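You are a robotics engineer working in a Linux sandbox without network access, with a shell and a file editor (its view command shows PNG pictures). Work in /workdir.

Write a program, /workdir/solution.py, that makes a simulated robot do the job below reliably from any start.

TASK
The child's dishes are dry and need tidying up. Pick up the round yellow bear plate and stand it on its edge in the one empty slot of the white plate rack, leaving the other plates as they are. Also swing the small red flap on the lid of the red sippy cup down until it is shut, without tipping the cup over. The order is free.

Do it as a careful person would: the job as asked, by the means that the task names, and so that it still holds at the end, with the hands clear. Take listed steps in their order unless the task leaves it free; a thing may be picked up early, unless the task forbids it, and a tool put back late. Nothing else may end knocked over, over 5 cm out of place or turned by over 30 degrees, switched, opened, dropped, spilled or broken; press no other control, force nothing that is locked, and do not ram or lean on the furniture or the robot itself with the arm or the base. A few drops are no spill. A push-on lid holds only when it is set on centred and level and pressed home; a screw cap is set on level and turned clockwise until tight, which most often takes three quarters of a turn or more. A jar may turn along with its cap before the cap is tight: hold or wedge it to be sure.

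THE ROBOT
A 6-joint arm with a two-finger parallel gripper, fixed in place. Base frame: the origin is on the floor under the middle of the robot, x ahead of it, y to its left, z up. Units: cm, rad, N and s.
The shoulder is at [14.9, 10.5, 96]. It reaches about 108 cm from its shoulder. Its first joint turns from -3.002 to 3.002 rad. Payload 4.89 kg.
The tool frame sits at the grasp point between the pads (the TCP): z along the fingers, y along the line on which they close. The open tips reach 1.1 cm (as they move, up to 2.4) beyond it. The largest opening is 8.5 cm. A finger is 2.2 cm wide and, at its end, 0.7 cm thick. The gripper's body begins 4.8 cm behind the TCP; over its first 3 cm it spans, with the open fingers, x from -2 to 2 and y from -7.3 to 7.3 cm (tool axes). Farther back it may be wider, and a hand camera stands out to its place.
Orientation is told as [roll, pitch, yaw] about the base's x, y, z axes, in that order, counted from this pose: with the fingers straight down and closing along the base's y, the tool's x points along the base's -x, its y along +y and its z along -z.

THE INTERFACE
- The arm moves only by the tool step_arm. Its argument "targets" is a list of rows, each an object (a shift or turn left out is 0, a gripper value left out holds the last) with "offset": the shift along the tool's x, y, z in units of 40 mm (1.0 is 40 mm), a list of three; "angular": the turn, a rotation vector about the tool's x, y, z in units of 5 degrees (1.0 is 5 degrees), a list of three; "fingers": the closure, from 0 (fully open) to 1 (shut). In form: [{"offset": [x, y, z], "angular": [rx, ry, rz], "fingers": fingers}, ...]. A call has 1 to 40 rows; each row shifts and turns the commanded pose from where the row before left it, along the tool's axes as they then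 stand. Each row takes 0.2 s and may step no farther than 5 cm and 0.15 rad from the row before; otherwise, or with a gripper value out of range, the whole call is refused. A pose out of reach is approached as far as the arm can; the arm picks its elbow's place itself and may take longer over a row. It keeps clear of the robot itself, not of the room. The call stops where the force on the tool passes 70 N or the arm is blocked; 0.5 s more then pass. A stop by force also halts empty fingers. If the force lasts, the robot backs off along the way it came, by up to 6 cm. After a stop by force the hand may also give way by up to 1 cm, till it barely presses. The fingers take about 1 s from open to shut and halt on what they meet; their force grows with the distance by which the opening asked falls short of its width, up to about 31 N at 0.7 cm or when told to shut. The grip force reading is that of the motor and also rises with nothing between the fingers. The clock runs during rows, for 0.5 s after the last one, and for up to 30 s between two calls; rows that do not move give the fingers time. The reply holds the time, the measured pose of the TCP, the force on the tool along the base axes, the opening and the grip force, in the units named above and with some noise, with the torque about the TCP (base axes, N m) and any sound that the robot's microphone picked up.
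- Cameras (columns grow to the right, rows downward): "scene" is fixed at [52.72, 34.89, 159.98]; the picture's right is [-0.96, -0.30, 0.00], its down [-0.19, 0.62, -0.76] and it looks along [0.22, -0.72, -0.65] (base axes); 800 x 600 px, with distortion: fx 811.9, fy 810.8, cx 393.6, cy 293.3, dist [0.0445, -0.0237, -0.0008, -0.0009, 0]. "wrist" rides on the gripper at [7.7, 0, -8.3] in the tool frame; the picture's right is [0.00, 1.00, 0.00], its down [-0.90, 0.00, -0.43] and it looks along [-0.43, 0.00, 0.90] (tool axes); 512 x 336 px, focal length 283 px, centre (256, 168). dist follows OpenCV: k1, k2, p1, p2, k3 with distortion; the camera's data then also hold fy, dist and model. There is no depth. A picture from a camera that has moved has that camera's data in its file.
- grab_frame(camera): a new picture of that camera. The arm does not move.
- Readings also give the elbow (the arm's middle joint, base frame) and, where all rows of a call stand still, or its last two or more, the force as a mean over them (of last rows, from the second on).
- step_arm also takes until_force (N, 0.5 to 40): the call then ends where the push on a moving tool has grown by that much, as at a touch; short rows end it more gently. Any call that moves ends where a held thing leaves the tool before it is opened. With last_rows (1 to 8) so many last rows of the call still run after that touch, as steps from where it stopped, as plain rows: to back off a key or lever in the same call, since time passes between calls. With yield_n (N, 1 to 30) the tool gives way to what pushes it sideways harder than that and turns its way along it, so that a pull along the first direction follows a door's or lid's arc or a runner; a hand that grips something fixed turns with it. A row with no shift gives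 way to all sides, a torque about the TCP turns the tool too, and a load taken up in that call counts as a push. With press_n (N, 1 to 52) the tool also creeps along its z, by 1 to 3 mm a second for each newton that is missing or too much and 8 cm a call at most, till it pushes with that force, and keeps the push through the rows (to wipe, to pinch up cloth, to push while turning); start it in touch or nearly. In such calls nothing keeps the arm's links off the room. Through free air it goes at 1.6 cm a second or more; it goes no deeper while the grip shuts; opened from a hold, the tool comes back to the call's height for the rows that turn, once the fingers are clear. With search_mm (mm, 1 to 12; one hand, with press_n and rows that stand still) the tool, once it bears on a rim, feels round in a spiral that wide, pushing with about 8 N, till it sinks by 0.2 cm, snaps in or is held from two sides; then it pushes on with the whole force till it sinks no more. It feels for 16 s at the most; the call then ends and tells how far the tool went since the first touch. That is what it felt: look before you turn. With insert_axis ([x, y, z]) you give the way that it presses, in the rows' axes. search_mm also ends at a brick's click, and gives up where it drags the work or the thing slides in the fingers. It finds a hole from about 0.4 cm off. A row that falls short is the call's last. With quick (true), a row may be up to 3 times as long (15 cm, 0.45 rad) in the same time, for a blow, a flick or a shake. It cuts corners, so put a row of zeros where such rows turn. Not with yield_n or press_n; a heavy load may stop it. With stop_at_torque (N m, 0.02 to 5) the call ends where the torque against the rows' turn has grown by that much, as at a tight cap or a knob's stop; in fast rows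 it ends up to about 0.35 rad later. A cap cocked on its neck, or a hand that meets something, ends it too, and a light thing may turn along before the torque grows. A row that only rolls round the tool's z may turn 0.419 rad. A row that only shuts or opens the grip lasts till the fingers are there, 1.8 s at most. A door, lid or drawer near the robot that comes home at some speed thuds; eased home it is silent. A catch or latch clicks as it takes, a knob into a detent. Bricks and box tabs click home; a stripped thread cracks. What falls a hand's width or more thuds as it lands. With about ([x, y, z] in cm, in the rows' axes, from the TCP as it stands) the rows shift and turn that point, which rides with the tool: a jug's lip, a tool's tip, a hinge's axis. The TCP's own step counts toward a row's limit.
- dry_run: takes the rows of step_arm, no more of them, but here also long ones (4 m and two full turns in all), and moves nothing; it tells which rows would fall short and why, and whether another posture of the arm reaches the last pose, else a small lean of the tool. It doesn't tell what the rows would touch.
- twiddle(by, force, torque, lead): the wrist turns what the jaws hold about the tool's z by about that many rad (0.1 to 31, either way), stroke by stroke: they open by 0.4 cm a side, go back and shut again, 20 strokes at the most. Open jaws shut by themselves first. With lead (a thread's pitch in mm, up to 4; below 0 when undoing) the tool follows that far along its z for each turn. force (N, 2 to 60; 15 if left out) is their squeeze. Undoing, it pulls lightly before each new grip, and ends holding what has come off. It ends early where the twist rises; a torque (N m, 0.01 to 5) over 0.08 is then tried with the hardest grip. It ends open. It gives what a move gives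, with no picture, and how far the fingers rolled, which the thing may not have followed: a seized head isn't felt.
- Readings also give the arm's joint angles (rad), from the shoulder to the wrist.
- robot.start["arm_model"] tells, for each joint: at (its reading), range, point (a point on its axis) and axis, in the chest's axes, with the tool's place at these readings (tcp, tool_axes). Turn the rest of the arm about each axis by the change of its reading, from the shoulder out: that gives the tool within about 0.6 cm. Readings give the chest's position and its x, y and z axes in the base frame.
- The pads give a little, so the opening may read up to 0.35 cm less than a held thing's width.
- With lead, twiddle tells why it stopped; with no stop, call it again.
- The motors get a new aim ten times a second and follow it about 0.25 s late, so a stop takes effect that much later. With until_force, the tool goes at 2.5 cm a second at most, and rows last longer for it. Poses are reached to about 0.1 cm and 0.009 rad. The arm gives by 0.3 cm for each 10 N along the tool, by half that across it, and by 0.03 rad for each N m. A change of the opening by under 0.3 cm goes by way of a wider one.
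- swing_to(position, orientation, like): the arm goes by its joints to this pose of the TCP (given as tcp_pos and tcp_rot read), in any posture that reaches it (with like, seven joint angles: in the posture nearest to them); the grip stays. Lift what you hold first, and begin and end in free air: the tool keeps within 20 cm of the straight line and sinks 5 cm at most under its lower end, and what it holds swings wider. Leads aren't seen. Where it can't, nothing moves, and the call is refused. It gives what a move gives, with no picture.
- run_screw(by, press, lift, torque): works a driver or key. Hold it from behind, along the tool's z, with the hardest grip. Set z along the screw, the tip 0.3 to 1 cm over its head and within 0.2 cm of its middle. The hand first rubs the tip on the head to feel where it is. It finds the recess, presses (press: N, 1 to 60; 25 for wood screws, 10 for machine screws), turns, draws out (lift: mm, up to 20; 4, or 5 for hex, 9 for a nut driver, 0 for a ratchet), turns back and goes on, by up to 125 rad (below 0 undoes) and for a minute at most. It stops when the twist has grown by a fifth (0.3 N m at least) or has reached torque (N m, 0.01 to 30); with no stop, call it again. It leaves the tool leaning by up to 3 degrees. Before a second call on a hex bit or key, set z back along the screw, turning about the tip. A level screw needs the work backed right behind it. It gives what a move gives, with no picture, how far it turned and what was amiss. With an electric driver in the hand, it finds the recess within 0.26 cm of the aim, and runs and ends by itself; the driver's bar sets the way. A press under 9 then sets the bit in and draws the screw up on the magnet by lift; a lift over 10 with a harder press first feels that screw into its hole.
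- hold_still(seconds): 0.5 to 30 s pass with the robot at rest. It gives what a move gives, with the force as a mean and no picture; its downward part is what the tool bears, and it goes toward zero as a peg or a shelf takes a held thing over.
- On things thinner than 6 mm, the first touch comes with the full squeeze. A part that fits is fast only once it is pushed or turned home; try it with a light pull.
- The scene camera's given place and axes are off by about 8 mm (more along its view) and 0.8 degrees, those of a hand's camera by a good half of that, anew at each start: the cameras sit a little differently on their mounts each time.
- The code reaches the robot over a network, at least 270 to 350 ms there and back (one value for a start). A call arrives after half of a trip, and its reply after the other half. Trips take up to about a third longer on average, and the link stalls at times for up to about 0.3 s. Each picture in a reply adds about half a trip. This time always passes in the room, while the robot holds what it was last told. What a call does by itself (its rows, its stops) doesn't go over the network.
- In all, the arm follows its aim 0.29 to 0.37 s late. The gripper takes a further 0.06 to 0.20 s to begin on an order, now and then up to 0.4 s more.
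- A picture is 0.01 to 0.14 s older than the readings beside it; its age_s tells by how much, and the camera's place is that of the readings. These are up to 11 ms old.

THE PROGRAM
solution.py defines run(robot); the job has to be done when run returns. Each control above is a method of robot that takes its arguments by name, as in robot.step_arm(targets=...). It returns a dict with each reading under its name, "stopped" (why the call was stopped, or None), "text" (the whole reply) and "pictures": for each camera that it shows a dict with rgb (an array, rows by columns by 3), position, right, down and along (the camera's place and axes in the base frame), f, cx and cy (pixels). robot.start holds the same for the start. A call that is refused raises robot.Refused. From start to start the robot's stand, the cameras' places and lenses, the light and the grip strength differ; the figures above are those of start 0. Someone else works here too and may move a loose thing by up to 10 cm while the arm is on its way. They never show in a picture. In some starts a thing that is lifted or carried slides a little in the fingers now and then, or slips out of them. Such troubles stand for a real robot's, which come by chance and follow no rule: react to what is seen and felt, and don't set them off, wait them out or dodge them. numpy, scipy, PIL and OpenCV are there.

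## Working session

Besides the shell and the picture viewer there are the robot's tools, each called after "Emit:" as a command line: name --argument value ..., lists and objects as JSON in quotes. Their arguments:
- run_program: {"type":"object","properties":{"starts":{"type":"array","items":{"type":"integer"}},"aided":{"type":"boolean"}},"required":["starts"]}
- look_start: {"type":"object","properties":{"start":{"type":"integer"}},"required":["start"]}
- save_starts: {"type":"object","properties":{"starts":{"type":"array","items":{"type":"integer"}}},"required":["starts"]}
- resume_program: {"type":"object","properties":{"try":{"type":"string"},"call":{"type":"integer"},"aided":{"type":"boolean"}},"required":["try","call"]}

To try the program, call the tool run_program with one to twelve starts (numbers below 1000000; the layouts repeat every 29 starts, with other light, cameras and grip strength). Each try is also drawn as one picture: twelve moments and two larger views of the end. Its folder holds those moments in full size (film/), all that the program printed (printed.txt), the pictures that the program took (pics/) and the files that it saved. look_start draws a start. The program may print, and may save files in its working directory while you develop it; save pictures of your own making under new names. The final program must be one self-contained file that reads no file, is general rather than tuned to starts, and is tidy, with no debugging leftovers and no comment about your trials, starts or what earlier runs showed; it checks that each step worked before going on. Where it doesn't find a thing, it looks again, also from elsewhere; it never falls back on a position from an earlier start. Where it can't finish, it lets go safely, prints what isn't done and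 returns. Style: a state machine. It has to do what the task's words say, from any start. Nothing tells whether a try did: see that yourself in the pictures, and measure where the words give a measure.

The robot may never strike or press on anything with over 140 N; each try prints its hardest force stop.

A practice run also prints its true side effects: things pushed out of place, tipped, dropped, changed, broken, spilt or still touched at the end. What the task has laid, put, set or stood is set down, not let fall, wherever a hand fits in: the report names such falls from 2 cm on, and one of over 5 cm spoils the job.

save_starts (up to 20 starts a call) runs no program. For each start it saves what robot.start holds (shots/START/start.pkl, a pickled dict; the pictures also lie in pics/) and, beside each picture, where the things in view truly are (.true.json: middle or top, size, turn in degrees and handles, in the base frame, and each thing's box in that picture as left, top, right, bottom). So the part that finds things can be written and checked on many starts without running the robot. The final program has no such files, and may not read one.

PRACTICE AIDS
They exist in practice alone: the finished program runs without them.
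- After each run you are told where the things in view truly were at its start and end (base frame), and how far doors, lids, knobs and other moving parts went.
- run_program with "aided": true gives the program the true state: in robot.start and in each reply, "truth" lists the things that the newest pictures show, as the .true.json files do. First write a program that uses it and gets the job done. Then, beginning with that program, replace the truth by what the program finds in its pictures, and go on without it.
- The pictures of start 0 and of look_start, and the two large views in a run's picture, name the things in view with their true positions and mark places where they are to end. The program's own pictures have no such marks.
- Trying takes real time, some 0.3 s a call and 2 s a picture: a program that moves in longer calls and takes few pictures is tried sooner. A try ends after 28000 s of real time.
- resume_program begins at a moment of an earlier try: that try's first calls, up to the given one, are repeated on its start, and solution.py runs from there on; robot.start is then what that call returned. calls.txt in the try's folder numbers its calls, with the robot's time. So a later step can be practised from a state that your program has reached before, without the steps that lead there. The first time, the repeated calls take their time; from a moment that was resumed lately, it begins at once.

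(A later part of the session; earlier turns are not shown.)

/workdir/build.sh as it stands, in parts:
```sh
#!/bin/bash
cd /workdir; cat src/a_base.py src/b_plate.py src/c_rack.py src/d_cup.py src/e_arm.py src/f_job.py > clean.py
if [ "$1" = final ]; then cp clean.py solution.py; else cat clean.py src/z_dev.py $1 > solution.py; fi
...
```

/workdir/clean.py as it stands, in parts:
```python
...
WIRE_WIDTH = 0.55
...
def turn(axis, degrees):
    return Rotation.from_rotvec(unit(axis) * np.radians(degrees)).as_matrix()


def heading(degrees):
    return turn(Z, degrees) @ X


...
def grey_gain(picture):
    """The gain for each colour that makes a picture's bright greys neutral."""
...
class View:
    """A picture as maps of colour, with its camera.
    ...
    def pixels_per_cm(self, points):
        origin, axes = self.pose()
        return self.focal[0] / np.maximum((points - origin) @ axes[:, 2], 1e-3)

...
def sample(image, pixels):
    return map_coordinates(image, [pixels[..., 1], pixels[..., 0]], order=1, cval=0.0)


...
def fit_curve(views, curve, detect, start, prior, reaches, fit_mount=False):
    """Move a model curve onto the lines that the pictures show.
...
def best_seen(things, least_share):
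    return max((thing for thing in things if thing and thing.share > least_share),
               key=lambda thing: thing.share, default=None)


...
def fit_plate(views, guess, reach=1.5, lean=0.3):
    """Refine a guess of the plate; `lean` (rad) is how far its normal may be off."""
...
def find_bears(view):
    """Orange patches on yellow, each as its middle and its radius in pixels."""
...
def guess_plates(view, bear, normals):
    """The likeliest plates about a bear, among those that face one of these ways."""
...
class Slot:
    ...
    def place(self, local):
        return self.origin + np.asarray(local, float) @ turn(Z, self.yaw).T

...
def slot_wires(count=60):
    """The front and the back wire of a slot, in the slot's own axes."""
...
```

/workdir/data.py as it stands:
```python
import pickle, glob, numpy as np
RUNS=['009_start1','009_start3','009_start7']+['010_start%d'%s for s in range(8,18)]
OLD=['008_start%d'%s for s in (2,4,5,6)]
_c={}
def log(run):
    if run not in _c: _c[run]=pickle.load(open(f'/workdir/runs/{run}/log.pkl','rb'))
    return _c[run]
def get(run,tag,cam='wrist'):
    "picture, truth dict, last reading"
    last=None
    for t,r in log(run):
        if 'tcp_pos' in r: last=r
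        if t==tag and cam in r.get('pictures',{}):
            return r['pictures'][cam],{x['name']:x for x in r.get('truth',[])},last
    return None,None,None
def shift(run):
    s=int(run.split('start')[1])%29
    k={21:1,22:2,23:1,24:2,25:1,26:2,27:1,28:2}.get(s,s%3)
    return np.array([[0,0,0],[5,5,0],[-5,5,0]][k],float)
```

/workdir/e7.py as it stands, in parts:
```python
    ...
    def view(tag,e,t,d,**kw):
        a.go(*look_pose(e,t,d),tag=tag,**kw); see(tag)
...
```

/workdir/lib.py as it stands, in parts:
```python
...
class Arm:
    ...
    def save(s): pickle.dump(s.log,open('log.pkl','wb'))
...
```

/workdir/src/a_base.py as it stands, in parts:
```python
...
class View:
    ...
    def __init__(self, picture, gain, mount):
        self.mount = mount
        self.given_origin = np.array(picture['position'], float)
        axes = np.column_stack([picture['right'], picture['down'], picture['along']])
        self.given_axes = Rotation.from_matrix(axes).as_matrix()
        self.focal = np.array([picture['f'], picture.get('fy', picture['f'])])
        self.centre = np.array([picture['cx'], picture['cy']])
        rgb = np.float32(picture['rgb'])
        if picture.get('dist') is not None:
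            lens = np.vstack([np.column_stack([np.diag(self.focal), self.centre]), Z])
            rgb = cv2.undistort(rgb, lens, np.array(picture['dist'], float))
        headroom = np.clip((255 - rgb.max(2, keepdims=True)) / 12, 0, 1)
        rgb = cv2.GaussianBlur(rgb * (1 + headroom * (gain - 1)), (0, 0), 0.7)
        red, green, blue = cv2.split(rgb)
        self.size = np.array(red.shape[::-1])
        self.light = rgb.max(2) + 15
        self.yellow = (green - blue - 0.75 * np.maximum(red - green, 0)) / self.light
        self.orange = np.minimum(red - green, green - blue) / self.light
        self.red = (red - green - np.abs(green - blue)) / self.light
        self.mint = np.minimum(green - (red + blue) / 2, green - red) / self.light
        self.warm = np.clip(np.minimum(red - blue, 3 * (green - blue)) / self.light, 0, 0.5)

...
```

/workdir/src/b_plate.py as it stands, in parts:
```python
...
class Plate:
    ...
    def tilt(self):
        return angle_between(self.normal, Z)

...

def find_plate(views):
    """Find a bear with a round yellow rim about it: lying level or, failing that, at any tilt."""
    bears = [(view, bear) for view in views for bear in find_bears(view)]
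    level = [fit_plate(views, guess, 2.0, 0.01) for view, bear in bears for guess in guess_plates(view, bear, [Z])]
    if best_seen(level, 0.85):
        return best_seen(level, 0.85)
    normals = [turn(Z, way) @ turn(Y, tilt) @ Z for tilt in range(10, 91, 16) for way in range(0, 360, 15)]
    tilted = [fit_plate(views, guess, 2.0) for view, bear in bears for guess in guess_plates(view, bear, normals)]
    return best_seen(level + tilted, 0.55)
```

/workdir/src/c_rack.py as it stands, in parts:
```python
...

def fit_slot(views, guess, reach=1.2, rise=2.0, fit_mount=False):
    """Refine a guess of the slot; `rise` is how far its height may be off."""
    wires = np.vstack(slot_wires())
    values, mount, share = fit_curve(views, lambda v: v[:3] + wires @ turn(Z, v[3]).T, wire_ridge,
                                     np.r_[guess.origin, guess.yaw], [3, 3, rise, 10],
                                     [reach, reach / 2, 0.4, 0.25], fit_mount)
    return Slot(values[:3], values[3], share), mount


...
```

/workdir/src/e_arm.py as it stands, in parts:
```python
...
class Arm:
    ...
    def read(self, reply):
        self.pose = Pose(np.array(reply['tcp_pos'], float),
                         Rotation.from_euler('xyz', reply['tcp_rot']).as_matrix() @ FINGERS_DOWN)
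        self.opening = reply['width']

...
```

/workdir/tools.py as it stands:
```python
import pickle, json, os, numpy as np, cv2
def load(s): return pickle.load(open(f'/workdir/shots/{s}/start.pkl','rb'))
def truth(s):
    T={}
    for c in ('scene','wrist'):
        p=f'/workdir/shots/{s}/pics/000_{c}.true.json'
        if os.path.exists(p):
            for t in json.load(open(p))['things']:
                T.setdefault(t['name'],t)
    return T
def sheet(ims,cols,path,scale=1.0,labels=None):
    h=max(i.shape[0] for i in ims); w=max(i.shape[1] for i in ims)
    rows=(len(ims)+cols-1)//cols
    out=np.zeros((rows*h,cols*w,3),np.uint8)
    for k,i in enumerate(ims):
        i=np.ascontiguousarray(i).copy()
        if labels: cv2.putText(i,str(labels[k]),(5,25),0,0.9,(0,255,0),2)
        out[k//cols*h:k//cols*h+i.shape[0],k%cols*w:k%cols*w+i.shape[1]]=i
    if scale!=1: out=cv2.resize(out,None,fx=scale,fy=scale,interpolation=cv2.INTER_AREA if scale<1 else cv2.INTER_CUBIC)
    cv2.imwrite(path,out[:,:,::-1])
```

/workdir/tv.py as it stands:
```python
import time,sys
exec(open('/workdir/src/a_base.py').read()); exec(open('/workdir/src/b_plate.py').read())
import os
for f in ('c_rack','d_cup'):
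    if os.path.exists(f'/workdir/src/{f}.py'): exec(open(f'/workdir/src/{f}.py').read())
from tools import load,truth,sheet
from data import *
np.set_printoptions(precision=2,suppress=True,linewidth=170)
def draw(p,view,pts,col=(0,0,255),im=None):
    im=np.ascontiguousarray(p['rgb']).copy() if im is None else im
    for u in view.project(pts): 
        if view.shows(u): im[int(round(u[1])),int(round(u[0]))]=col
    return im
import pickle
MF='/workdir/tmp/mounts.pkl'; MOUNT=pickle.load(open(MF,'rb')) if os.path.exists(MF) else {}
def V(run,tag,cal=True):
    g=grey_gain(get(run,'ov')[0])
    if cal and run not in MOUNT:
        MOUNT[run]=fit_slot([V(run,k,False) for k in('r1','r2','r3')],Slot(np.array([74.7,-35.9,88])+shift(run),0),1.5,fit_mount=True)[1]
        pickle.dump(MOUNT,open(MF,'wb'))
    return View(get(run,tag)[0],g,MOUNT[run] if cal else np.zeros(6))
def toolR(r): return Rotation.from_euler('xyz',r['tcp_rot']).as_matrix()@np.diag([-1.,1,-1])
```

```bash
cd /workdir && cat runs/010_start12/moves.txt | cut -c1-200 | head -70; cat > tmp/g1.py <<'E'
exec(open('/workdir/tv.py').read())
for s in range(40):
    st=load(s); p=st['pictures']['scene']; T=truth(s)
    v=View(p,grey_gain(p),np.zeros(6))
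    t=time.time()
    bears=find_bears(v)
    lev=[fit_plate([v],g,2.0,0.01) for b in bears for g in guess_plates(v,b,[Z])]
    b=best_seen(lev,0)
    c=np.array(T['yellow bear plate']['centre']) if 'yellow bear plate' in T else None
    print(s,len(bears),c,[(l.centre-Z-(c if c is not None else 0),round(l.share,2)) for l in lev], st['tcp_pos'])
E
python tmp/g1.py
```

```text
 [ 47.51  28.71 122.05] F [-0.5, -0.2, 0.5] T [0.0, 0.0, 0.0] w 8.53 0.1 t 1.1  
ov [ 60.86 -14.54 127.28] F [0.3, -1.0, -0.1] T [-0.02, 0.02, 0.01] w 8.53 0.1 t 4.7  
   TRUTH ov yellow bear plate [ 89.  -16.   89.9] -90.0 0 None rel [-20.97   1.08  41.84]
   TRUTH ov front plate rack slot [ 74.7 -35.9  89.7] -90.0 None None rel 
   TRUTH ov sippy cup flap [ 76.6  -2.6 100.1] None None 110.0 rel 
   TRUTH ov sippy cup lid [76.8 -2.6 95.1] -86.0 0 None rel 
r2 [ 60.72 -31.21 110.36] F [-0.5, -0.5, 0.1] T [0.01, -0.02, 0.02] w 8.53 0.1 t 9.6  
r1 [ 63.   -35.85 113.51] F [-0.8, -1.4, 1.2] T [-0.02, 0.0, 0.01] w 8.53 0.1 t 13.9  
r3 [ 60.61 -38.41 111.81] F [0.0, -0.3, -0.1] T [0.0, -0.02, -0.01] w 8.53 0.1 t 18.2  
p1 [ 73.21 -14.1  112.91] F [0.4, 0.9, 0.1] T [-0.01, 0.02, 0.02] w 8.53 0.0 t 21.1  
pre [ 71.82 -16.13 107.38] F [0.0, 0.1, -0.9] T [-0.01, 0.01, 0.0] w 3.13 0.0 t 23.4  
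pre3 [ 76.93 -16.15  94.19] F [0.1, -0.4, 0.1] T [0.01, 0.0, -0.02] w 3.13 0.1 t 30.5  
low [ 76.81 -16.04  92.5 ] F [-0.3, 0.9, 0.1] T [-0.01, 0.03, 0.04] w 3.13 0.0 t 33.1  
touch [ 76.86 -15.97  91.99] F [-0.2, -1.3, 0.6] T [0.01, -0.03, 0.02] w 3.13 0.1 t 35.4 stopped in row 7: the force on the tool changed by as much as was aske 
tip z 89.34851135429285
slide [ 81.09 -16.    92.16] F [-1.5, 0.4, -1.3] T [0.03, 0.01, 0.02] w 3.15 1.3 t 38.2  
   feel slid [-1.3, 0.33, -1.1] [0.01, 0.02, 0.02] 3.15
x [ 81.17 -16.01  92.16] err [ 0.05 -0.01  0.05] F [-0.2, 1.2, -1.3] T [0.0, 0.02, -0.02] w 3.15 0.9 t 40.8  
close [ 80.66 -15.96  91.55] F [0.3, -1.7, 0.8] T [0.0, 0.01, 0.01] w 1.83 0.0 t 42.7  
close [ 80.23 -16.04  91.13] F [1.8, 0.0, 3.4] T [0.01, -0.07, -0.05] w 0.66 0.1 t 44.6  
grip 0.4 38.0 [3.1, -0.5, 3.1] [0.11, -0.07, -0.05] [80.32, -16.03, 91.21] None
   feel shut [4.15, -0.01, 3.16] [0.13, -0.09, -0.07] 0.4
   TRUTH shut yellow bear plate [ 89.9 -16.1  89.9] -90.0 0 None rel [ 0.1  -5.43  8.  ]
tilt16 [ 79.68 -15.83  95.46] err [-0.21  0.17 -0.23] F [1.8, 0.2, -2.1] T [-0.01, -0.08, 0.0] w 0.4 37.7 t 50.7  
   feel tilt [0.62, 0.46, -1.61] [0.05, -0.02, 0.02] 0.4
tilt32 [ 79.61 -16.08  99.87] err [ 0.06 -0.08  0.07] F [0.4, 0.5, -2.6] T [0.01, 0.14, -0.02] w 0.4 37.8 t 54.7  
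   feel tilt [0.56, -0.23, -2.67] [0.01, 0.1, 0.0] 0.4
tilt48 [ 79.23 -16.1  103.25] err [ 0.01 -0.1  -0.08] F [0.2, -0.7, -3.3] T [-0.04, 0.12, -0.03] w 0.4 38.0 t 58.7  
   feel tilt [0.0, -0.18, -2.82] [-0.02, 0.13, -0.04] 0.4
   TRUTH tilted yellow bear plate [ 84.7 -16.2  95.2] -90.0 48 None rel [ 0.07 -5.45  8.07]
lift [ 78.73 -16.14 107.33] err [ 0.   -0.04  0.08] F [-0.3, 0.1, -3.9] T [-0.02, 0.19, 0.01] w 0.4 37.3 t 62.8  
   TRUTH lifted yellow bear plate [ 84.1 -16.2  99.3] -90.0 48 None rel [ 0.03 -5.37  8.03]
high [ 72.   -11.94 121.52] err [0.   0.06 0.02] F [0.5, -0.4, -3.8] T [0.0, 0.19, 0.0] w 0.4 37.8 t 67.5  
   TRUTH high yellow bear plate [ 77.4 -12.  113.4] -90.0 49 None rel [ 0.11 -5.43  8.1 ]
roll [ 72.   -12.05 121.51] err [ 0.   -0.05  0.01] F [0.1, 0.2, -3.2] T [0.0, 0.12, -0.02] w 0.4 37.9 t 76.5  
   TRUTH rolled yellow bear plate [ 74.1 -12.  111.2] 91.0 90 None rel [ 0.08 -5.36  9.06]
over [ 73.41 -36.02 125.  ] err [0.01 0.03 0.  ] F [0.0, -0.3, -2.5] T [-0.01, 0.11, 0.0] w 0.4 37.9 t 81.3  
   TRUTH over yellow bear plate [ 75.5 -36.  114.2] 90.0 88 None rel [ 0.05 -5.69  9.41]
down [ 73.29 -36.14 116.01] F [0.4, -0.1, -3.1] T [-0.04, 0.08, 0.0] w 0.4 37.9 t 87.0  
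seat [ 73.34 -36.02 109.63] F [1.2, -0.8, -1.8] T [0.0, 0.02, 0.01] w 0.4 38.2 t 92.2 stopped in row 19: the force on the tool changed by as much as was ask 
   feel seat [0.09, -0.14, -3.37] [-0.03, 0.07, 0.03] 0.4
lean [ 74.06 -35.94 109.6 ] F [-0.3, -0.3, -3.6] T [0.02, 0.04, -0.02] w 0.4 38.4 t 95.9 stopped in row 5: the force on the tool changed by as much as was aske 
grip 1.68 0.0 [0.5, 0.1, 0.3] [0.0, -0.01, -0.04] [74.06, -35.96, 109.59] None
back [ 69.72 -36.09 115.08] F [-0.8, 0.1, 1.1] T [-0.02, 0.01, 0.01] w 1.68 0.0 t 100.0  
grip 8.48 0.0 [0.3, 0.3, 1.1] [-0.02, -0.02, 0.01] [69.73, -36.09, 115.08] None
c2 [ 60.4  -31.01 110.66] F [-0.3, -0.1, 0.3] T [0.0, -0.03, -0.03] w 8.48 0.2 t 103.8  
c1 [ 63.02 -36.08 113.28] F [-0.7, 0.6, 0.6] T [-0.01, 0.01, -0.01] w 8.48 0.1 t 108.1  
k1 [ 72.09  -7.33 113.61] F [0.1, -0.3, 0.0] T [0.0, 0.0, -0.01] w 0.0 32.9 t 111.7  
   TRUTH k1 yellow bear plate [ 74.8 -35.9  98.7] 90.0 81 None rel [ -2.52 -31.73   5.73]
k2 [ 72.38   0.45 109.84] F [0.1, -0.1, 0.1] T [0.04, -0.01, 0.03] w 0.0 32.9 t 114.3  
above [ 79.23  -2.53 108.08] F [-0.7, -0.3, -0.4] T [0.04, 0.04, 0.01] w 0.0 32.8 t 116.4  
behind [ 79.46  -2.33 103.13] F [0.8, 0.0, 0.3] T [-0.01, 0.0, 0.04] w 0.0 32.8 t 120.1  
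push [ 74.88  -2.77 102.93] F [-0.3, -0.4, 0.8] T [0.02, 0.02, -0.01] w 0.0 32.6 t 123.2  
press [ 74.71  -2.76 101.95] F [0.0, -0.2, 0.9] T [0.03, -0.02, 0.0] w 0.0 30.9 t 125.6 stopped in row 8: the force on the tool changed by as much as was aske thud
above [ 78.1   -2.58 108.27] F [-0.5, -0.3, 0.0] T [0.05, 0.0, -0.02] w 0.0 33.1 t 127.0  
   TRUTH f3 sippy cup flap [75.2 -2.8 99.3] None None -0.0 rel 
f2 [ 72.3    0.4  109.69] F [-1.1, -0.5, 0.5] T [-0.01, 0.0, 0.0] w 0.0 33.0 t 129.1  
0 7 [ 89.  -16.   89.9] [(array([ 1.31, -1.69,  0.75]), np.float64(0.9))] [51.85, -21.31, 121.24]
1 1 [ 94.  -11.   89.9] [(array([0.62, 0.73, 1.8 ]), np.float64(0.99))] [45.92, 11.88, 123.02]
2 8 None [(array([ 83.25, -11.42,  90.07]), np.float64(0.97))] [50.33, -25.53, 123.57]
3 12 [ 89.  -16.   89.9] [(array([0.97, 1.56, 0.5 ]), np.float64(0.81)), (array([  7.33,  -7.75, -65.66]), np.float64(0.34))] [40.96, -30.03, 117.88]
4 4 [ 94.  -11.   89.9] [(array([-0.13,  0.55,  1.24]), np.float64(0.85))] [45.35, -24.55, 125.37]
5 9 [ 84.  -11.   89.9] [(array([ 0.01, -1.13, -2.  ]), np.float64(0.88))] [53.72, -16.01, 120.79]
6 9 [ 89.  -16.   89.9] [(array([-0.07,  1.35, -0.05]), np.float64(0.97)), (array([ 13.56, -16.61,  24.29]), np.float64(0.26))] [47.13, 5.48, 124.21]
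7 2 [ 94.  -11.   89.9] [(array([-0.9 , -0.09, -1.97]), np.float64(0.85))] [56.6, -15.59, 115.75]
8 3 [ 84.  -11.   89.9] [(array([-0.1 , -0.42,  1.73]), np.float64(0.83))] [43.3, 19.36, 121.4]
9 6 [ 89.  -16.   89.9] [(array([-0.48, -0.1 ,  1.29]), np.float64(0.94))] [37.56, -27.09, 125.34]
10 2 [ 94.  -11.   89.9] [(array([-0.26, -1.36, -1.09]), np.float64(0.88)), (array([  9.3 , -12.32,  26.56]), np.float64(0.18))] [39.18, 29.8, 117.52]
11 2 None [(array([ 83.55, -10.25,  92.81]), np.float64(0.88))] [39.11, -45.3, 116.45]
12 6 [ 89.  -16.   89.9] [(array([-2.27, -1.48, -1.08]), np.float64(0.58))] [47.53, 28.71, 120.73]
13 7 [ 94.  -11.   89.9] [(array([-0.41, -2.59,  1.  ]), np.float64(0.93))] [31.55, -30.71, 115.05]
14 7 [ 84.  -11.   89.9] [(array([-1.09,  0.33, -0.29]), np.float64(0.99))] [47.01, 6.29, 125.14]
15 12 [ 89.  -16.   89.9] [(array([-0.51,  0.13,  0.86]), np.float64(0.95))] [46.37, -9.82, 122.8]
16 2 [ 94.  -11.   89.9] [(array([-0.7 , -1.68, -0.6 ]), np.float64(0.96))] [44.32, -34.28, 122.52]
17 4 [ 84.  -11.   89.9] [(array([-1.66,  0.34,  0.44]), np.float64(0.97))] [59.44, -15.25, 115.4]
18 5 [ 89.  -16.   89.9] [(array([ 0.15, -0.42,  0.4 ]), np.float64(0.83))] [50.8, -23.66, 120.47]
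19 6 None [(array([ 95.35, -12.11,  88.49]), np.float64(0.95))] [46.91, -30.65, 121.66]
20 4 [ 84.  -11.   89.9] [(array([-1.2 , -0.2 ,  0.62]), np.float64(0.75))] [55.2, -13.11, 121.37]
21 2 [ 94.  -11.   89.9] [(array([-0.23, -1.57,  0.71]), np.float64(1.0))] [45.21, 8.21, 120.53]
22 2 [ 84.  -11.   89.9] [(array([-1.62,  0.3 , -0.84]), np.float64(0.89))] [56.06, -0.73, 114.81]
23 3 [ 94.  -11.   89.9] [(array([-1.74, -0.28, -3.61]), np.float64(0.84))] [45.22, 17.76, 121.76]
24 2 [ 84.  -11.   89.9] [(array([-0.12,  0.3 , -0.22]), np.float64(0.8))] [52.98, -18.34, 116.68]
25 3 [ 94.  -11.   89.9] [(array([ 1.37,  0.91, -0.25]), np.float64(0.76))] [36.14, 25.72, 124.1]
26 3 [ 84.  -11.   89.9] [(array([-0.83,  2.58, -0.06]), np.float64(0.92))] [46.94, -19.89, 122.65]
27 7 [ 94.  -11.   89.9] [(array([-0.04, -1.24, -1.36]), np.float64(1.0)), (array([ 11.56, -15.9 ,  23.76]), np.float64(0.2))] [51.33, -19.91, 121.27]
28 6 [ 84.  -11.   89.9] [(array([ 1.78,  0.87, -0.8 ]), np.float64(1.0))] [47.67, 9.94, 121.9]
29 7 [ 89.  -16.   89.9] [(array([-0.98,  0.46, -1.37]), np.float64(0.97))] [42.06, 21.92, 120.69]
30 3 [ 94.  -11.   89.9] [(array([ 0.21, -0.06, -0.95]), np.float64(0.96))] [45.41, 32.85, 116.37]
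31 4 [ 84.  -11.   89.9] [(array([ 0.4 , -1.87, -0.1 ]), np.float64(0.76))] [50.28, 2.47, 114.99]
32 6 None [(array([ 89.57, -15.12,  90.94]), np.float64(0.95))] [44.24, -32.73, 118.86]
33 1 [ 94.  -11.   89.9] [(array([-1.57,  2.11,  1.48]), np.float64(0.74))] [45.94, 17.73, 114.72]
34 4 [ 84.  -11.   89.9] [(array([-1.02,  0.18, -0.24]), np.float64(0.87))] [55.96, -3.31, 119.06]
35 4 [ 89.  -16.   89.9] [(array([-0.36,  0.85, -0.78]), np.float64(1.0))] [54.73, -5.83, 121.39]
36 2 [ 94.  -11.   89.9] [(array([0.49, 1.52, 0.16]), np.float64(0.84))] [44.4, -30.98, 125.21]
37 6 None [(array([84.85, -9.  , 91.99]), np.float64(0.97))] [47.54, -29.68, 119.69]
38 7 [ 89.  -16.   89.9] [(array([ 1.29,  0.57, -0.04]), np.float64(0.94))] [42.49, 20.15, 120.8]
39 2 [ 94.  -11.   89.9] [(array([  1.32, -14.87,  -9.74]), np.float64(0.38))] [59.84, 4.84, 114.68]
```

```bash
cd /workdir && cat > tmp/g2.py <<'E'
exec(open('/workdir/tv.py').read())
from collections import Counter
C=Counter()
for s in range(40): C.update(truth(s).keys())
for r in RUNS:
    for t,rep in log(r): C.update(x['name'] for x in rep.get('truth',[]))
print(C)
for s in (12,39,20,33):
    st=load(s); p=st['pictures']['scene']
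    v=View(p,grey_gain(p),np.zeros(6))
    normals = [turn(Z, way) @ turn(Y, tilt) @ Z for tilt in range(10, 91, 16) for way in range(0, 360, 15)]
    for b in find_bears(v):
        for g in guess_plates(v,b,normals):
            f=fit_plate([v],g,2.0)
            if f.share>0.45: print(s,b[0],round(b[1],1),f.centre,f.normal,round(f.share,2), v.pixels_per_cm(f.centre))
E
python tmp/g2.py
```

```text
Counter({'drying rack rod': 5163, 'yellow bear plate': 632, 'sippy cup flap': 632, 'red sippy cup': 507, 'roll-up drying rack': 507, 'front plate rack slot': 467, 'sippy cup lid': 443, 'brown eared plate': 202, 'tap spout': 106, 'blue rimmed plate': 94, 'tap lever': 86, 'sponge string': 57, 'pink scalloped plate': 54, 'oval tulip sponge': 54, 'pink quilted dishcloth': 43, 'right clip jaw': 42, 'cream plate': 39, 'teal cat dishcloth': 30, 'toast shaped sponge': 30, 'straw cup lid': 30, 'white hook clip': 30, 'drying case lid': 28, 'lion straw topper': 28, 'middle clip jaw': 22, 'white s hook': 12, 'white plate rack': 11, 'heater temperature dial': 3, 'plastic cup': 2, 'syrup pump': 2})
12 [200.02 414.54] 19.3 [ 93.32 -47.95  64.05] [-0.58  0.07  0.81] 0.57 5.566662064522525
12 [200.02 414.54] 19.3 [ 86.63 -15.78  91.11] [0.04 0.01 1.  ] 0.57 7.761802878885061
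12 [200.02 414.54] 19.3 [ 92.94 -44.62  66.72] [-0.56 -0.02  0.83] 0.58 5.732443925228359
12 [200.02 414.54] 19.3 [ 92.86 -43.8   67.36] [-0.56 -0.04  0.82] 0.54 5.774135949982374
12 [200.02 414.54] 19.3 [ 86.32 -12.83  93.43] [ 0.07 -0.01  1.  ] 0.58 8.04724014094982
12 [200.02 414.54] 19.3 [ 86.5  -14.51  92.11] [0.05 0.   1.  ] 0.56 7.882496143337182
39 [689.62 273.07] 9.5 [ 24.65 -24.48 106.19] [ 0.22 -0.11  0.97] 0.59 6.515939484807404
39 [689.62 273.07] 9.5 [ 24.57 -24.61 106.12] [ 0.22 -0.11  0.97] 0.62 6.5077496502331815
39 [689.62 273.07] 9.5 [ 24.52 -24.68 106.07] [ 0.22 -0.11  0.97] 0.62 6.5034934099268655
39 [689.62 273.07] 9.5 [ 24.68 -24.43 106.21] [ 0.22 -0.11  0.97] 0.6 6.519002853118975
39 [689.62 273.07] 9.5 [ 22.72 -27.66 104.25] [ 0.25 -0.1   0.96] 0.62 6.320526139949309
39 [689.62 273.07] 9.5 [ 23.47 -26.43 105.01] [ 0.24 -0.11  0.97] 0.62 6.39473728176015
20 [201.53 427.18] 23.0 [ 82.85 -11.26  91.46] [0.   0.01 1.  ] 0.77 9.211276950360883
20 [201.53 427.18] 23.0 [ 82.85 -11.26  91.47] [0.   0.01 1.  ] 0.75 9.211700991882777
20 [201.53 427.18] 23.0 [ 82.84 -11.25  91.47] [0.   0.01 1.  ] 0.77 9.213372425967673
20 [201.53 427.18] 23.0 [ 83.18 -11.52  91.22] [0.02 0.02 1.  ] 0.74 9.166566651458174
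20 [201.53 427.18] 23.0 [ 82.84 -11.24  91.49] [0.   0.01 1.  ] 0.77 9.21505534029026
20 [201.53 427.18] 23.0 [ 82.86 -11.27  91.45] [0.   0.01 1.  ] 0.75 9.209716753896307
33 [222.16 433.78] 20.8 [92.43 -8.91 92.35] [-0.01  0.    1.  ] 0.75 8.496857038474392
33 [222.16 433.78] 20.8 [92.45 -8.94 92.32] [-0.01  0.    1.  ] 0.74 8.493423018003444
33 [222.16 433.78] 20.8 [92.45 -8.94 92.32] [-0.01  0.    1.  ] 0.73 8.493464747215151
33 [222.16 433.78] 20.8 [92.44 -8.93 92.32] [-0.01  0.    1.  ] 0.73 8.493885560075732
33 [222.16 433.78] 20.8 [92.45 -8.94 92.32] [-0.01  0.    1.  ] 0.73 8.49283236199448
33 [222.16 433.78] 20.8 [92.45 -8.94 92.32] [-0.01  0.    1.  ] 0.73 8.493190003450323
```

```bash
cd /workdir && cat > tmp/g3.py <<'E'
exec(open('/workdir/tv.py').read())
seen=set()
for r in RUNS:
    for t,rep in log(r):
        for x in rep.get('truth',[]):
            if x['name'] in ('white plate rack','roll-up drying rack','plastic cup','tap spout','tap lever') and x['name'] not in seen:
                seen.add(x['name']); print(r,t,{k:v for k,v in x.items() if k!='box'})
E
python tmp/g3.py; python - <<'E'
from PIL import Image
ims=[Image.open(f'/workdir/shots/{s}/pics/000_scene.png').convert('RGB') for s in (39,)]
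ims[0].save('/workdir/tmp/a.png')
E
```

```text
009_start1 p1 {'name': 'roll-up drying rack', 'centre': [87.3, -6.6, 88.4], 'size': [0.7, 38.9, 0.8], 'yaw': -90.0, 'tilt': 0, 'foot_top_z': [88.0, 88.8]}
009_start1 high {'name': 'tap spout', 'centre': [98.5, 19.1, 116.5], 'handles': [[90.3, 22.5, 116.2]], 'moves': 'turns', 'axis': [0.0, 0.0, 1.0], 'pivot': [104.8, 16.5, 88.0], 'now': 0.0, 'shut_open': [-35.0, 75.0]}
009_start1 k2 {'name': 'tap lever', 'centre': [99.3, 12.9, 97.3], 'handles': [[98.7, 13.4, 98.4]], 'moves': 'turns', 'axis': [0.68, -0.46, 0.57], 'pivot': [101.4, 11.5, 93.7], 'now': 0.0, 'shut_open': [0.0, 28.0]}
010_start10 over {'name': 'white plate rack', 'centre': [88.5, -30.9, 95.6], 'size': [17.0, 25.0, 15.2], 'yaw': -90.0, 'tilt': 0, 'foot_top_z': [88.0, 103.2]}
010_start13 start {'name': 'plastic cup', 'centre': [33.0, -59.0, 83.0], 'size': [7.4, 7.2, 10.0], 'yaw': 180.0, 'tilt': 0, 'foot_top_z': [78.0, 88.0]}
```

View /workdir/tmp/a.png

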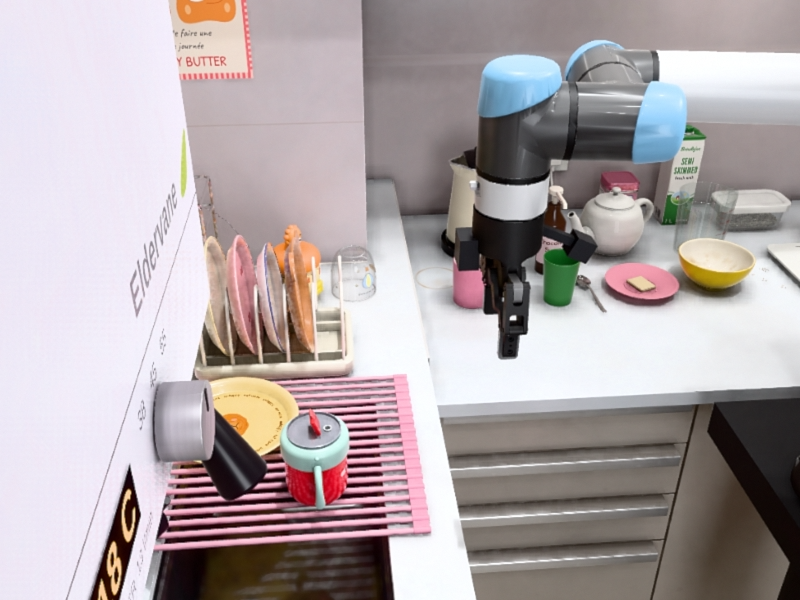

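```bash
cd /workdir && cat > tmp/g4.py <<'E'
exec(open('/workdir/tv.py').read())
ims=[]
for r in ('010_start12','010_start13'):
    for tag in ('over','half','seat'):
        p,T,last=get(r,tag); v=V(r,tag)
        sl=Slot(np.array([74.7,-35.9,88.05])+shift(r),0)
        ims.append(draw(p,v,sl.place(np.vstack(slot_wires(30)))))
sheet(ims,3,'tmp/a.png')
E
python tmp/g4.py
```

```text
(no output)
```

View /workdir/tmp/a.png

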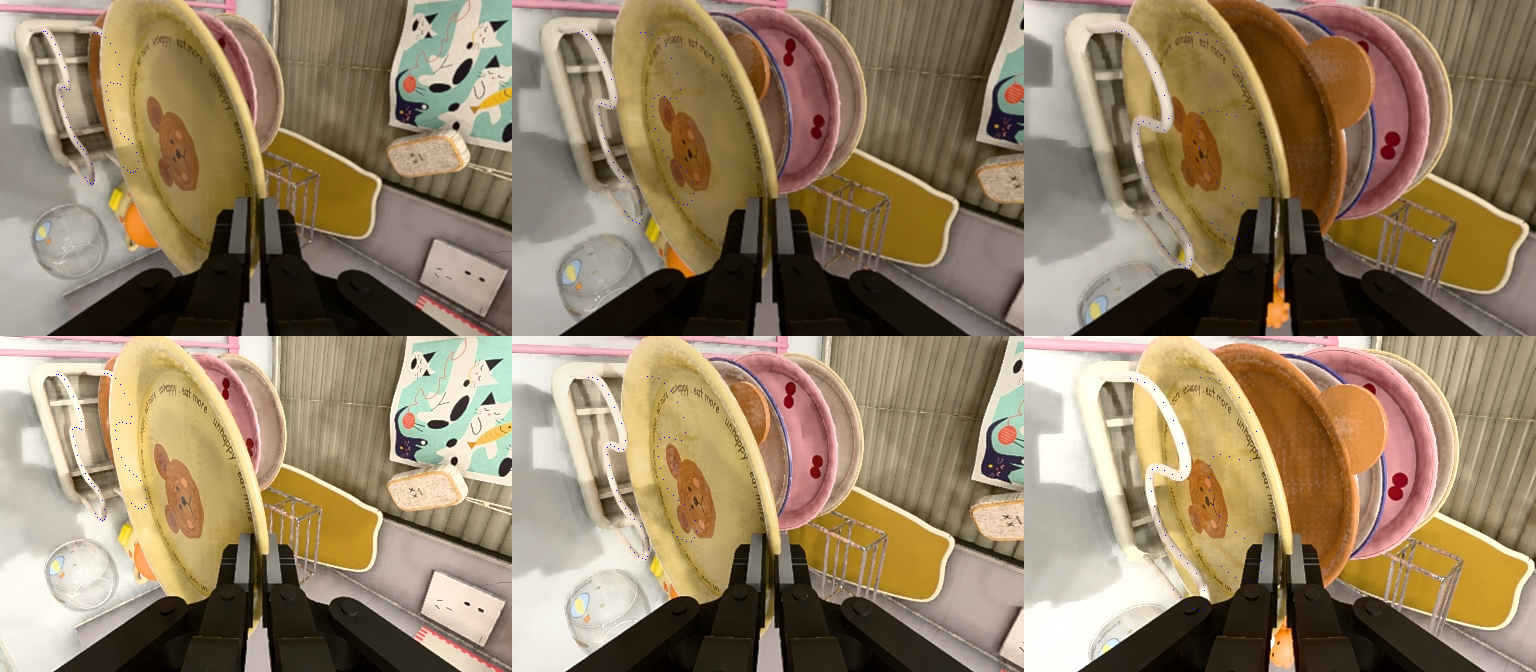

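```bash
cd /workdir && cat > tmp/g5.py <<'E'
exec(open('/workdir/tv.py').read())
def pale_line(view, points, lines):
    shade = np.log(sample(view.pale, lines) + 15)
    half = int(round(np.median(view.pixels_per_cm(points)) * WIRE_WIDTH))
    slope = gaussian_filter1d(shade, 1.5, axis=1, order=1)
    edges = np.minimum(np.roll(slope, half, axis=1), -np.roll(slope, -half, axis=1))
    return np.maximum(edges - TH, 0)
rng=np.random.default_rng(0)
for TH in (0.002,0.005,0.01):
  print('TH',TH)
  for r in RUNS:
    out=[]
    for tag in ('over','seat'):
        p,T,last=get(r,tag)
        if p is None: continue
        v=V(r,tag); v.pale=cv2.GaussianBlur(np.float32(p['rgb'][...,2]),(0,0),0.7)
        o=np.array([74.7,-35.9,88.08])+shift(r)
        w=slot_wires()[0]
        def f(d,yaw=0): 
            val,_,sh=fit_curve([v],lambda q:q[:3]+w@turn(Z,q[3]).T,pale_line,np.r_[o+d,yaw],[1,1,0.05,1],[0.6,0.3,0.2]); return val[:2]-o[:2],sh
        a,sh=f(np.zeros(3))
        false=[f(np.r_[heading(k*30)[:2]*d,0])[1] for k in range(12) for d in (2,3,4.3,6,8)]
        out.append(f'{tag} {a} {sh:.2f} false max {max(false):.2f} 90% {np.percentile(false,90):.2f}')
    print(r,' | '.join(out))
E
python tmp/g5.py
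```

```text
TH 0.002
009_start1 over [-0.23 -0.09] 0.62 false max 0.58 90% 0.47 | seat [-0.23 -0.01] 0.73 false max 0.67 90% 0.38
009_start3 over [-0.06  0.05] 0.63 false max 0.65 90% 0.45 | seat [-0.02 -0.02] 0.80 false max 0.43 90% 0.38
009_start7 over [-0.16 -0.06] 0.68 false max 0.60 90% 0.45 | seat [-0.23  0.01] 0.75 false max 0.45 90% 0.35
010_start8 over [-0.17  0.05] 0.60 false max 0.48 90% 0.42 | seat [-0.18  0.04] 0.77 false max 0.43 90% 0.35
010_start9 over [-0.25 -0.01] 0.67 false max 0.67 90% 0.49 | seat [-0.17 -0.  ] 0.85 false max 0.52 90% 0.40
010_start10 over [-0.1   0.22] 0.63 false max 0.53 90% 0.45 | seat [-0.17  0.03] 0.65 false max 0.50 90% 0.38
010_start11 over [-0.23  0.06] 0.65 false max 0.53 90% 0.45 | seat [-0.24  0.05] 0.83 false max 0.45 90% 0.39
010_start12 over [-0.2   0.24] 0.65 false max 0.60 90% 0.45 | seat [-0.14  0.15] 0.82 false max 0.47 90% 0.38
010_start13 over [-0.07  0.04] 0.67 false max 0.58 90% 0.43 | seat [-0.11  0.05] 0.73 false max 0.50 90% 0.39
010_start14 over [-0.11  0.01] 0.63 false max 0.57 90% 0.43 | seat [-0.1   0.03] 0.80 false max 0.47 90% 0.37
010_start15 over [-0.11  0.04] 0.67 false max 0.63 90% 0.47 | seat [-0.11  0.04] 0.80 false max 0.45 90% 0.42
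010_start16 over [-0.24  0.04] 0.60 false max 0.55 90% 0.45 | seat [-0.23 -0.06] 0.78 false max 0.50 90% 0.37
010_start17 over [-0.13  0.03] 0.65 false max 0.60 90% 0.44 | seat [-0.07  0.04] 0.75 false max 0.48 90% 0.39
TH 0.005
009_start1 over [-0.24 -0.02] 0.60 false max 0.55 90% 0.37 | seat [-0.23 -0.01] 0.72 false max 0.63 90% 0.28
009_start3 over [-0.05  0.07] 0.63 false max 0.55 90% 0.40 | seat [-0.02 -0.01] 0.80 false max 0.38 90% 0.35
009_start7 over [-0.17 -0.04] 0.58 false max 0.53 90% 0.37 | seat [-0.22  0.04] 0.65 false max 0.38 90% 0.29
010_start8 over [-0.17  0.06] 0.55 false max 0.52 90% 0.37 | seat [-0.18  0.05] 0.77 false max 0.38 90% 0.29
010_start9 over [-0.23 -0.03] 0.65 false max 0.57 90% 0.38 | seat [-0.17 -0.  ] 0.80 false max 0.38 90% 0.30
010_start10 over [-0.08  0.06] 0.60 false max 0.52 90% 0.37 | seat [-0.15 -0.02] 0.67 false max 0.35 90% 0.28
010_start11 over [-0.23 -0.02] 0.60 false max 0.55 90% 0.37 | seat [-0.23  0.05] 0.82 false max 0.52 90% 0.32
010_start12 over [-0.2   0.24] 0.65 false max 0.53 90% 0.40 | seat [-0.14  0.14] 0.82 false max 0.40 90% 0.32
010_start13 over [-0.07  0.05] 0.63 false max 0.53 90% 0.37 | seat [-0.11  0.06] 0.72 false max 0.45 90% 0.29
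010_start14 over [-0.12  0.04] 0.60 false max 0.52 90% 0.38 | seat [-0.1   0.03] 0.78 false max 0.38 90% 0.27
010_start15 over [-0.12  0.06] 0.67 false max 0.53 90% 0.40 | seat [-0.1   0.05] 0.77 false max 0.38 90% 0.33
010_start16 over [-0.23  0.  ] 0.58 false max 0.53 90% 0.35 | seat [-0.23 -0.07] 0.78 false max 0.65 90% 0.27
010_start17 over [-0.14  0.03] 0.60 false max 0.55 90% 0.39 | seat [-0.07  0.04] 0.75 false max 0.38 90% 0.30
TH 0.01
009_start1 over [-0.26  0.16] 0.50 false max 0.53 90% 0.27 | seat [-0.23 -0.02] 0.72 false max 0.62 90% 0.25
009_start3 over [-0.06  0.08] 0.63 false max 0.55 90% 0.35 | seat [-0.02 -0.01] 0.80 false max 0.63 90% 0.27
009_start7 over [-0.2   0.18] 0.52 false max 0.53 90% 0.27 | seat [-0.22  0.04] 0.65 false max 0.27 90% 0.20
010_start8 over [-0.18  0.11] 0.53 false max 0.50 90% 0.29 | seat [-0.18  0.04] 0.75 false max 0.50 90% 0.22
010_start9 over [-0.24 -0.  ] 0.63 false max 0.53 90% 0.32 | seat [-0.17 -0.02] 0.77 false max 0.37 90% 0.23
010_start10 over [-0.08  0.08] 0.55 false max 0.50 90% 0.31 | seat [-0.14 -0.02] 0.62 false max 0.45 90% 0.18
010_start11 over [-0.22  0.02] 0.55 false max 0.53 90% 0.32 | seat [-0.23  0.03] 0.80 false max 0.55 90% 0.25
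010_start12 over [-0.2   0.23] 0.60 false max 0.53 90% 0.39 | seat [-0.14  0.15] 0.78 false max 0.55 90% 0.23
010_start13 over [-0.09  0.09] 0.57 false max 0.53 90% 0.30 | seat [-0.11  0.06] 0.68 false max 0.53 90% 0.24
010_start14 over [-0.14  0.19] 0.50 false max 0.52 90% 0.27 | seat [-0.1   0.03] 0.73 false max 0.65 90% 0.20
010_start15 over [-0.11  0.04] 0.65 false max 0.55 90% 0.35 | seat [-0.1   0.05] 0.77 false max 0.33 90% 0.25
010_start16 over [-0.25  0.16] 0.52 false max 0.52 90% 0.27 | seat [-0.23 -0.06] 0.75 false max 0.70 90% 0.22
010_start17 over [-0.19  0.26] 0.50 false max 0.52 90% 0.32 | seat [-0.08  0.04] 0.73 false max 0.27 90% 0.22
```

```bash
cd /workdir && python - <<'E'
import re
def sub(path, old, new):
    s=open(path).read(); assert s.count(old)==1,(path,old[:50],s.count(old)); open(path,'w').write(s.replace(old,new))

# --- vision
sub('src/a_base.py',"        self.light = rgb.max(2) + 15\n","        self.light = rgb.max(2) + 15\n        self.pale = rgb.min(2) + 15\n")
s=open('src/b_plate.py').read()
s=s[:s.index('def find_plate(views):')]+'''def find_plate(views, any_tilt=True):
    """Find a bear with a round yellow rim about it: lying level or, failing that, at any tilt."""
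    bears = [(view, bear) for view in views for bear in find_bears(view)]
    plates = [fit_plate(views, guess, 2.0, 0.01) for view, bear in bears for guess in guess_plates(view, bear, [Z])]
    if any_tilt and not best_seen(plates, 0.85):
        normals = [turn(Z, way) @ turn(Y, tilt) @ Z for tilt in range(10, 91, 16) for way in range(0, 360, 15)]
        plates += [fit_plate(views, guess, 2.0) for view, bear in bears for guess in guess_plates(view, bear, normals)]
    return best_seen(plates, 0.55)
'''
open('src/b_plate.py','w').write(s)
sub('src/c_rack.py','''def fit_slot(views, guess, reach=1.2, rise=2.0, fit_mount=False):
    """Refine a guess of the slot; `rise` is how far its height may be off."""
    wires = np.vstack(slot_wires())
    values, mount, share = fit_curve(views, lambda v: v[:3] + wires @ turn(Z, v[3]).T, wire_ridge,
                                     np.r_[guess.origin, guess.yaw], [3, 3, rise, 10],
                                     [reach, reach / 2, 0.4, 0.25], fit_mount)
    return Slot(values[:3], values[3], share), mount
''','''def pale_line(view, points, lines):
    """Score where a pale wire crosses anything darker."""
    slope = gaussian_filter1d(np.log(sample(view.pale, lines) + 1), 1.5, axis=1, order=1)
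    half = int(round(np.median(view.pixels_per_cm(points)) * WIRE_WIDTH))
    return np.maximum(np.minimum(np.roll(slope, half, axis=1), -np.roll(slope, -half, axis=1)) - 0.005, 0)


def fit_slot(views, guess, fit_mount=False):
    """Refine a guess of the slot. Returns it with the camera's mount."""
    wires = np.vstack(slot_wires())
    values, mount, share = fit_curve(views, lambda v: v[:3] + wires @ turn(Z, v[3]).T, wire_ridge,
                                     np.r_[guess.origin, guess.yaw], [3, 3, 2, 10], [1.4, 0.7, 0.4, 0.25], fit_mount)
    return Slot(values[:3], values[3], share), mount


def shows_front_wire(view, slot):
    """Whether the slot's front wire is seen where it was measured."""
    wire = slot.place(slot_wires()[0])
    shift, _, share = fit_curve([view], lambda v: wire + v, pale_line, np.zeros(3), [0.5, 0.5, 0.05], [0.4, 0.25])
    return share > 0.4 and np.linalg.norm(shift) < 0.6
''')
E
cat > tmp/g6.py <<'E'
exec(open('/workdir/tv.py').read())
import pickle,os
for r in RUNS:
    out=[]
    sl,m=fit_slot([V(r,k,False) for k in('r1','r2','r3')],Slot(np.array([74.2,-36.3,88])+shift(r),0),fit_mount=True)
    for tag in ('over','half','seat'):
        p,T,last=get(r,tag)
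        v=V(r,tag)
        wire = sl.place(slot_wires()[0])
        sh_, _, share = fit_curve([v], lambda q: wire + q, pale_line, np.zeros(3), [0.5, 0.5, 0.05], [0.4, 0.25])
        false=[shows_front_wire(v,Slot(sl.origin+heading(k*30)*d,0)) for k in range(12) for d in (1.5,2,3,4.3,6,8)]
        out.append(f'{tag} {sh_[:2]} {share:.2f} false {sum(false)}/72')
    print(r,sl.origin-shift(r),' | '.join(out))
E
sed -i 's/,0),1.5,fit_mount=True)/,0),fit_mount=True)/' tv.py; python tmp/g6.py
```

```text
009_start1 [ 74.67 -35.92  88.07] over [-0.2  0. ] 0.58 false 3/72 | half [-0.22 -0.01] 0.58 false 0/72 | seat [-0.2   0.06] 0.77 false 0/72
009_start3 [ 74.82 -35.91  88.01] over [-0.16  0.06] 0.63 false 1/72 | half [-0.19  0.1 ] 0.68 false 0/72 | seat [-0.12 -0.  ] 0.85 false 0/72
009_start7 [ 74.72 -35.96  88.04] over [-0.19  0.13] 0.55 false 1/72 | half [-0.23  0.06] 0.63 false 0/72 | seat [-0.23  0.08] 0.72 false 0/72
010_start8 [ 74.66 -35.92  88.11] over [-0.14  0.08] 0.57 false 1/72 | half [-0.19  0.09] 0.55 false 0/72 | seat [-0.14  0.11] 0.75 false 0/72
010_start9 [ 74.71 -35.92  88.05] over [-0.24 -0.01] 0.65 false 2/72 | half [-0.19  0.01] 0.65 false 0/72 | seat [-0.17  0.03] 0.82 false 0/72
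010_start10 [ 74.72 -35.9   88.16] over [-0.11  0.2 ] 0.53 false 4/72 | half [-0.17  0.07] 0.55 false 0/72 | seat [-0.18  0.06] 0.57 false 0/72
010_start11 [ 74.69 -35.88  88.08] over [-0.21 -0.02] 0.60 false 2/72 | half [-0.22  0.07] 0.67 false 0/72 | seat [-0.21  0.06] 0.75 false 1/72
010_start12 [ 74.68 -35.9   88.11] over [-0.19  0.25] 0.65 false 2/72 | half [-0.14  0.14] 0.62 false 0/72 | seat [-0.11  0.16] 0.78 false 0/72
010_start13 [ 74.74 -35.93  88.05] over [-0.12  0.06] 0.60 false 3/72 | half [-0.13  0.07] 0.65 false 0/72 | seat [-0.15  0.1 ] 0.68 false 0/72
010_start14 [ 74.78 -35.91  88.  ] over [-0.19  0.04] 0.58 false 2/72 | half [-0.17  0.05] 0.62 false 0/72 | seat [-0.15  0.05] 0.75 false 0/72
010_start15 [ 74.78 -35.9   87.99] over [-0.17  0.  ] 0.62 false 1/72 | half [-0.2   0.08] 0.73 false 1/72 | seat [-0.15  0.04] 0.75 false 0/72
010_start16 [ 74.72 -35.96  88.12] over [-0.25  0.09] 0.57 false 2/72 | half [-0.28  0.05] 0.62 false 0/72 | seat [-0.25  0.02] 0.77 false 0/72
010_start17 [ 74.73 -35.94  88.02] over [-0.16  0.06] 0.60 false 1/72 | half [-0.15  0.07] 0.52 false 0/72 | seat [-0.09  0.08] 0.72 false 0/72
```

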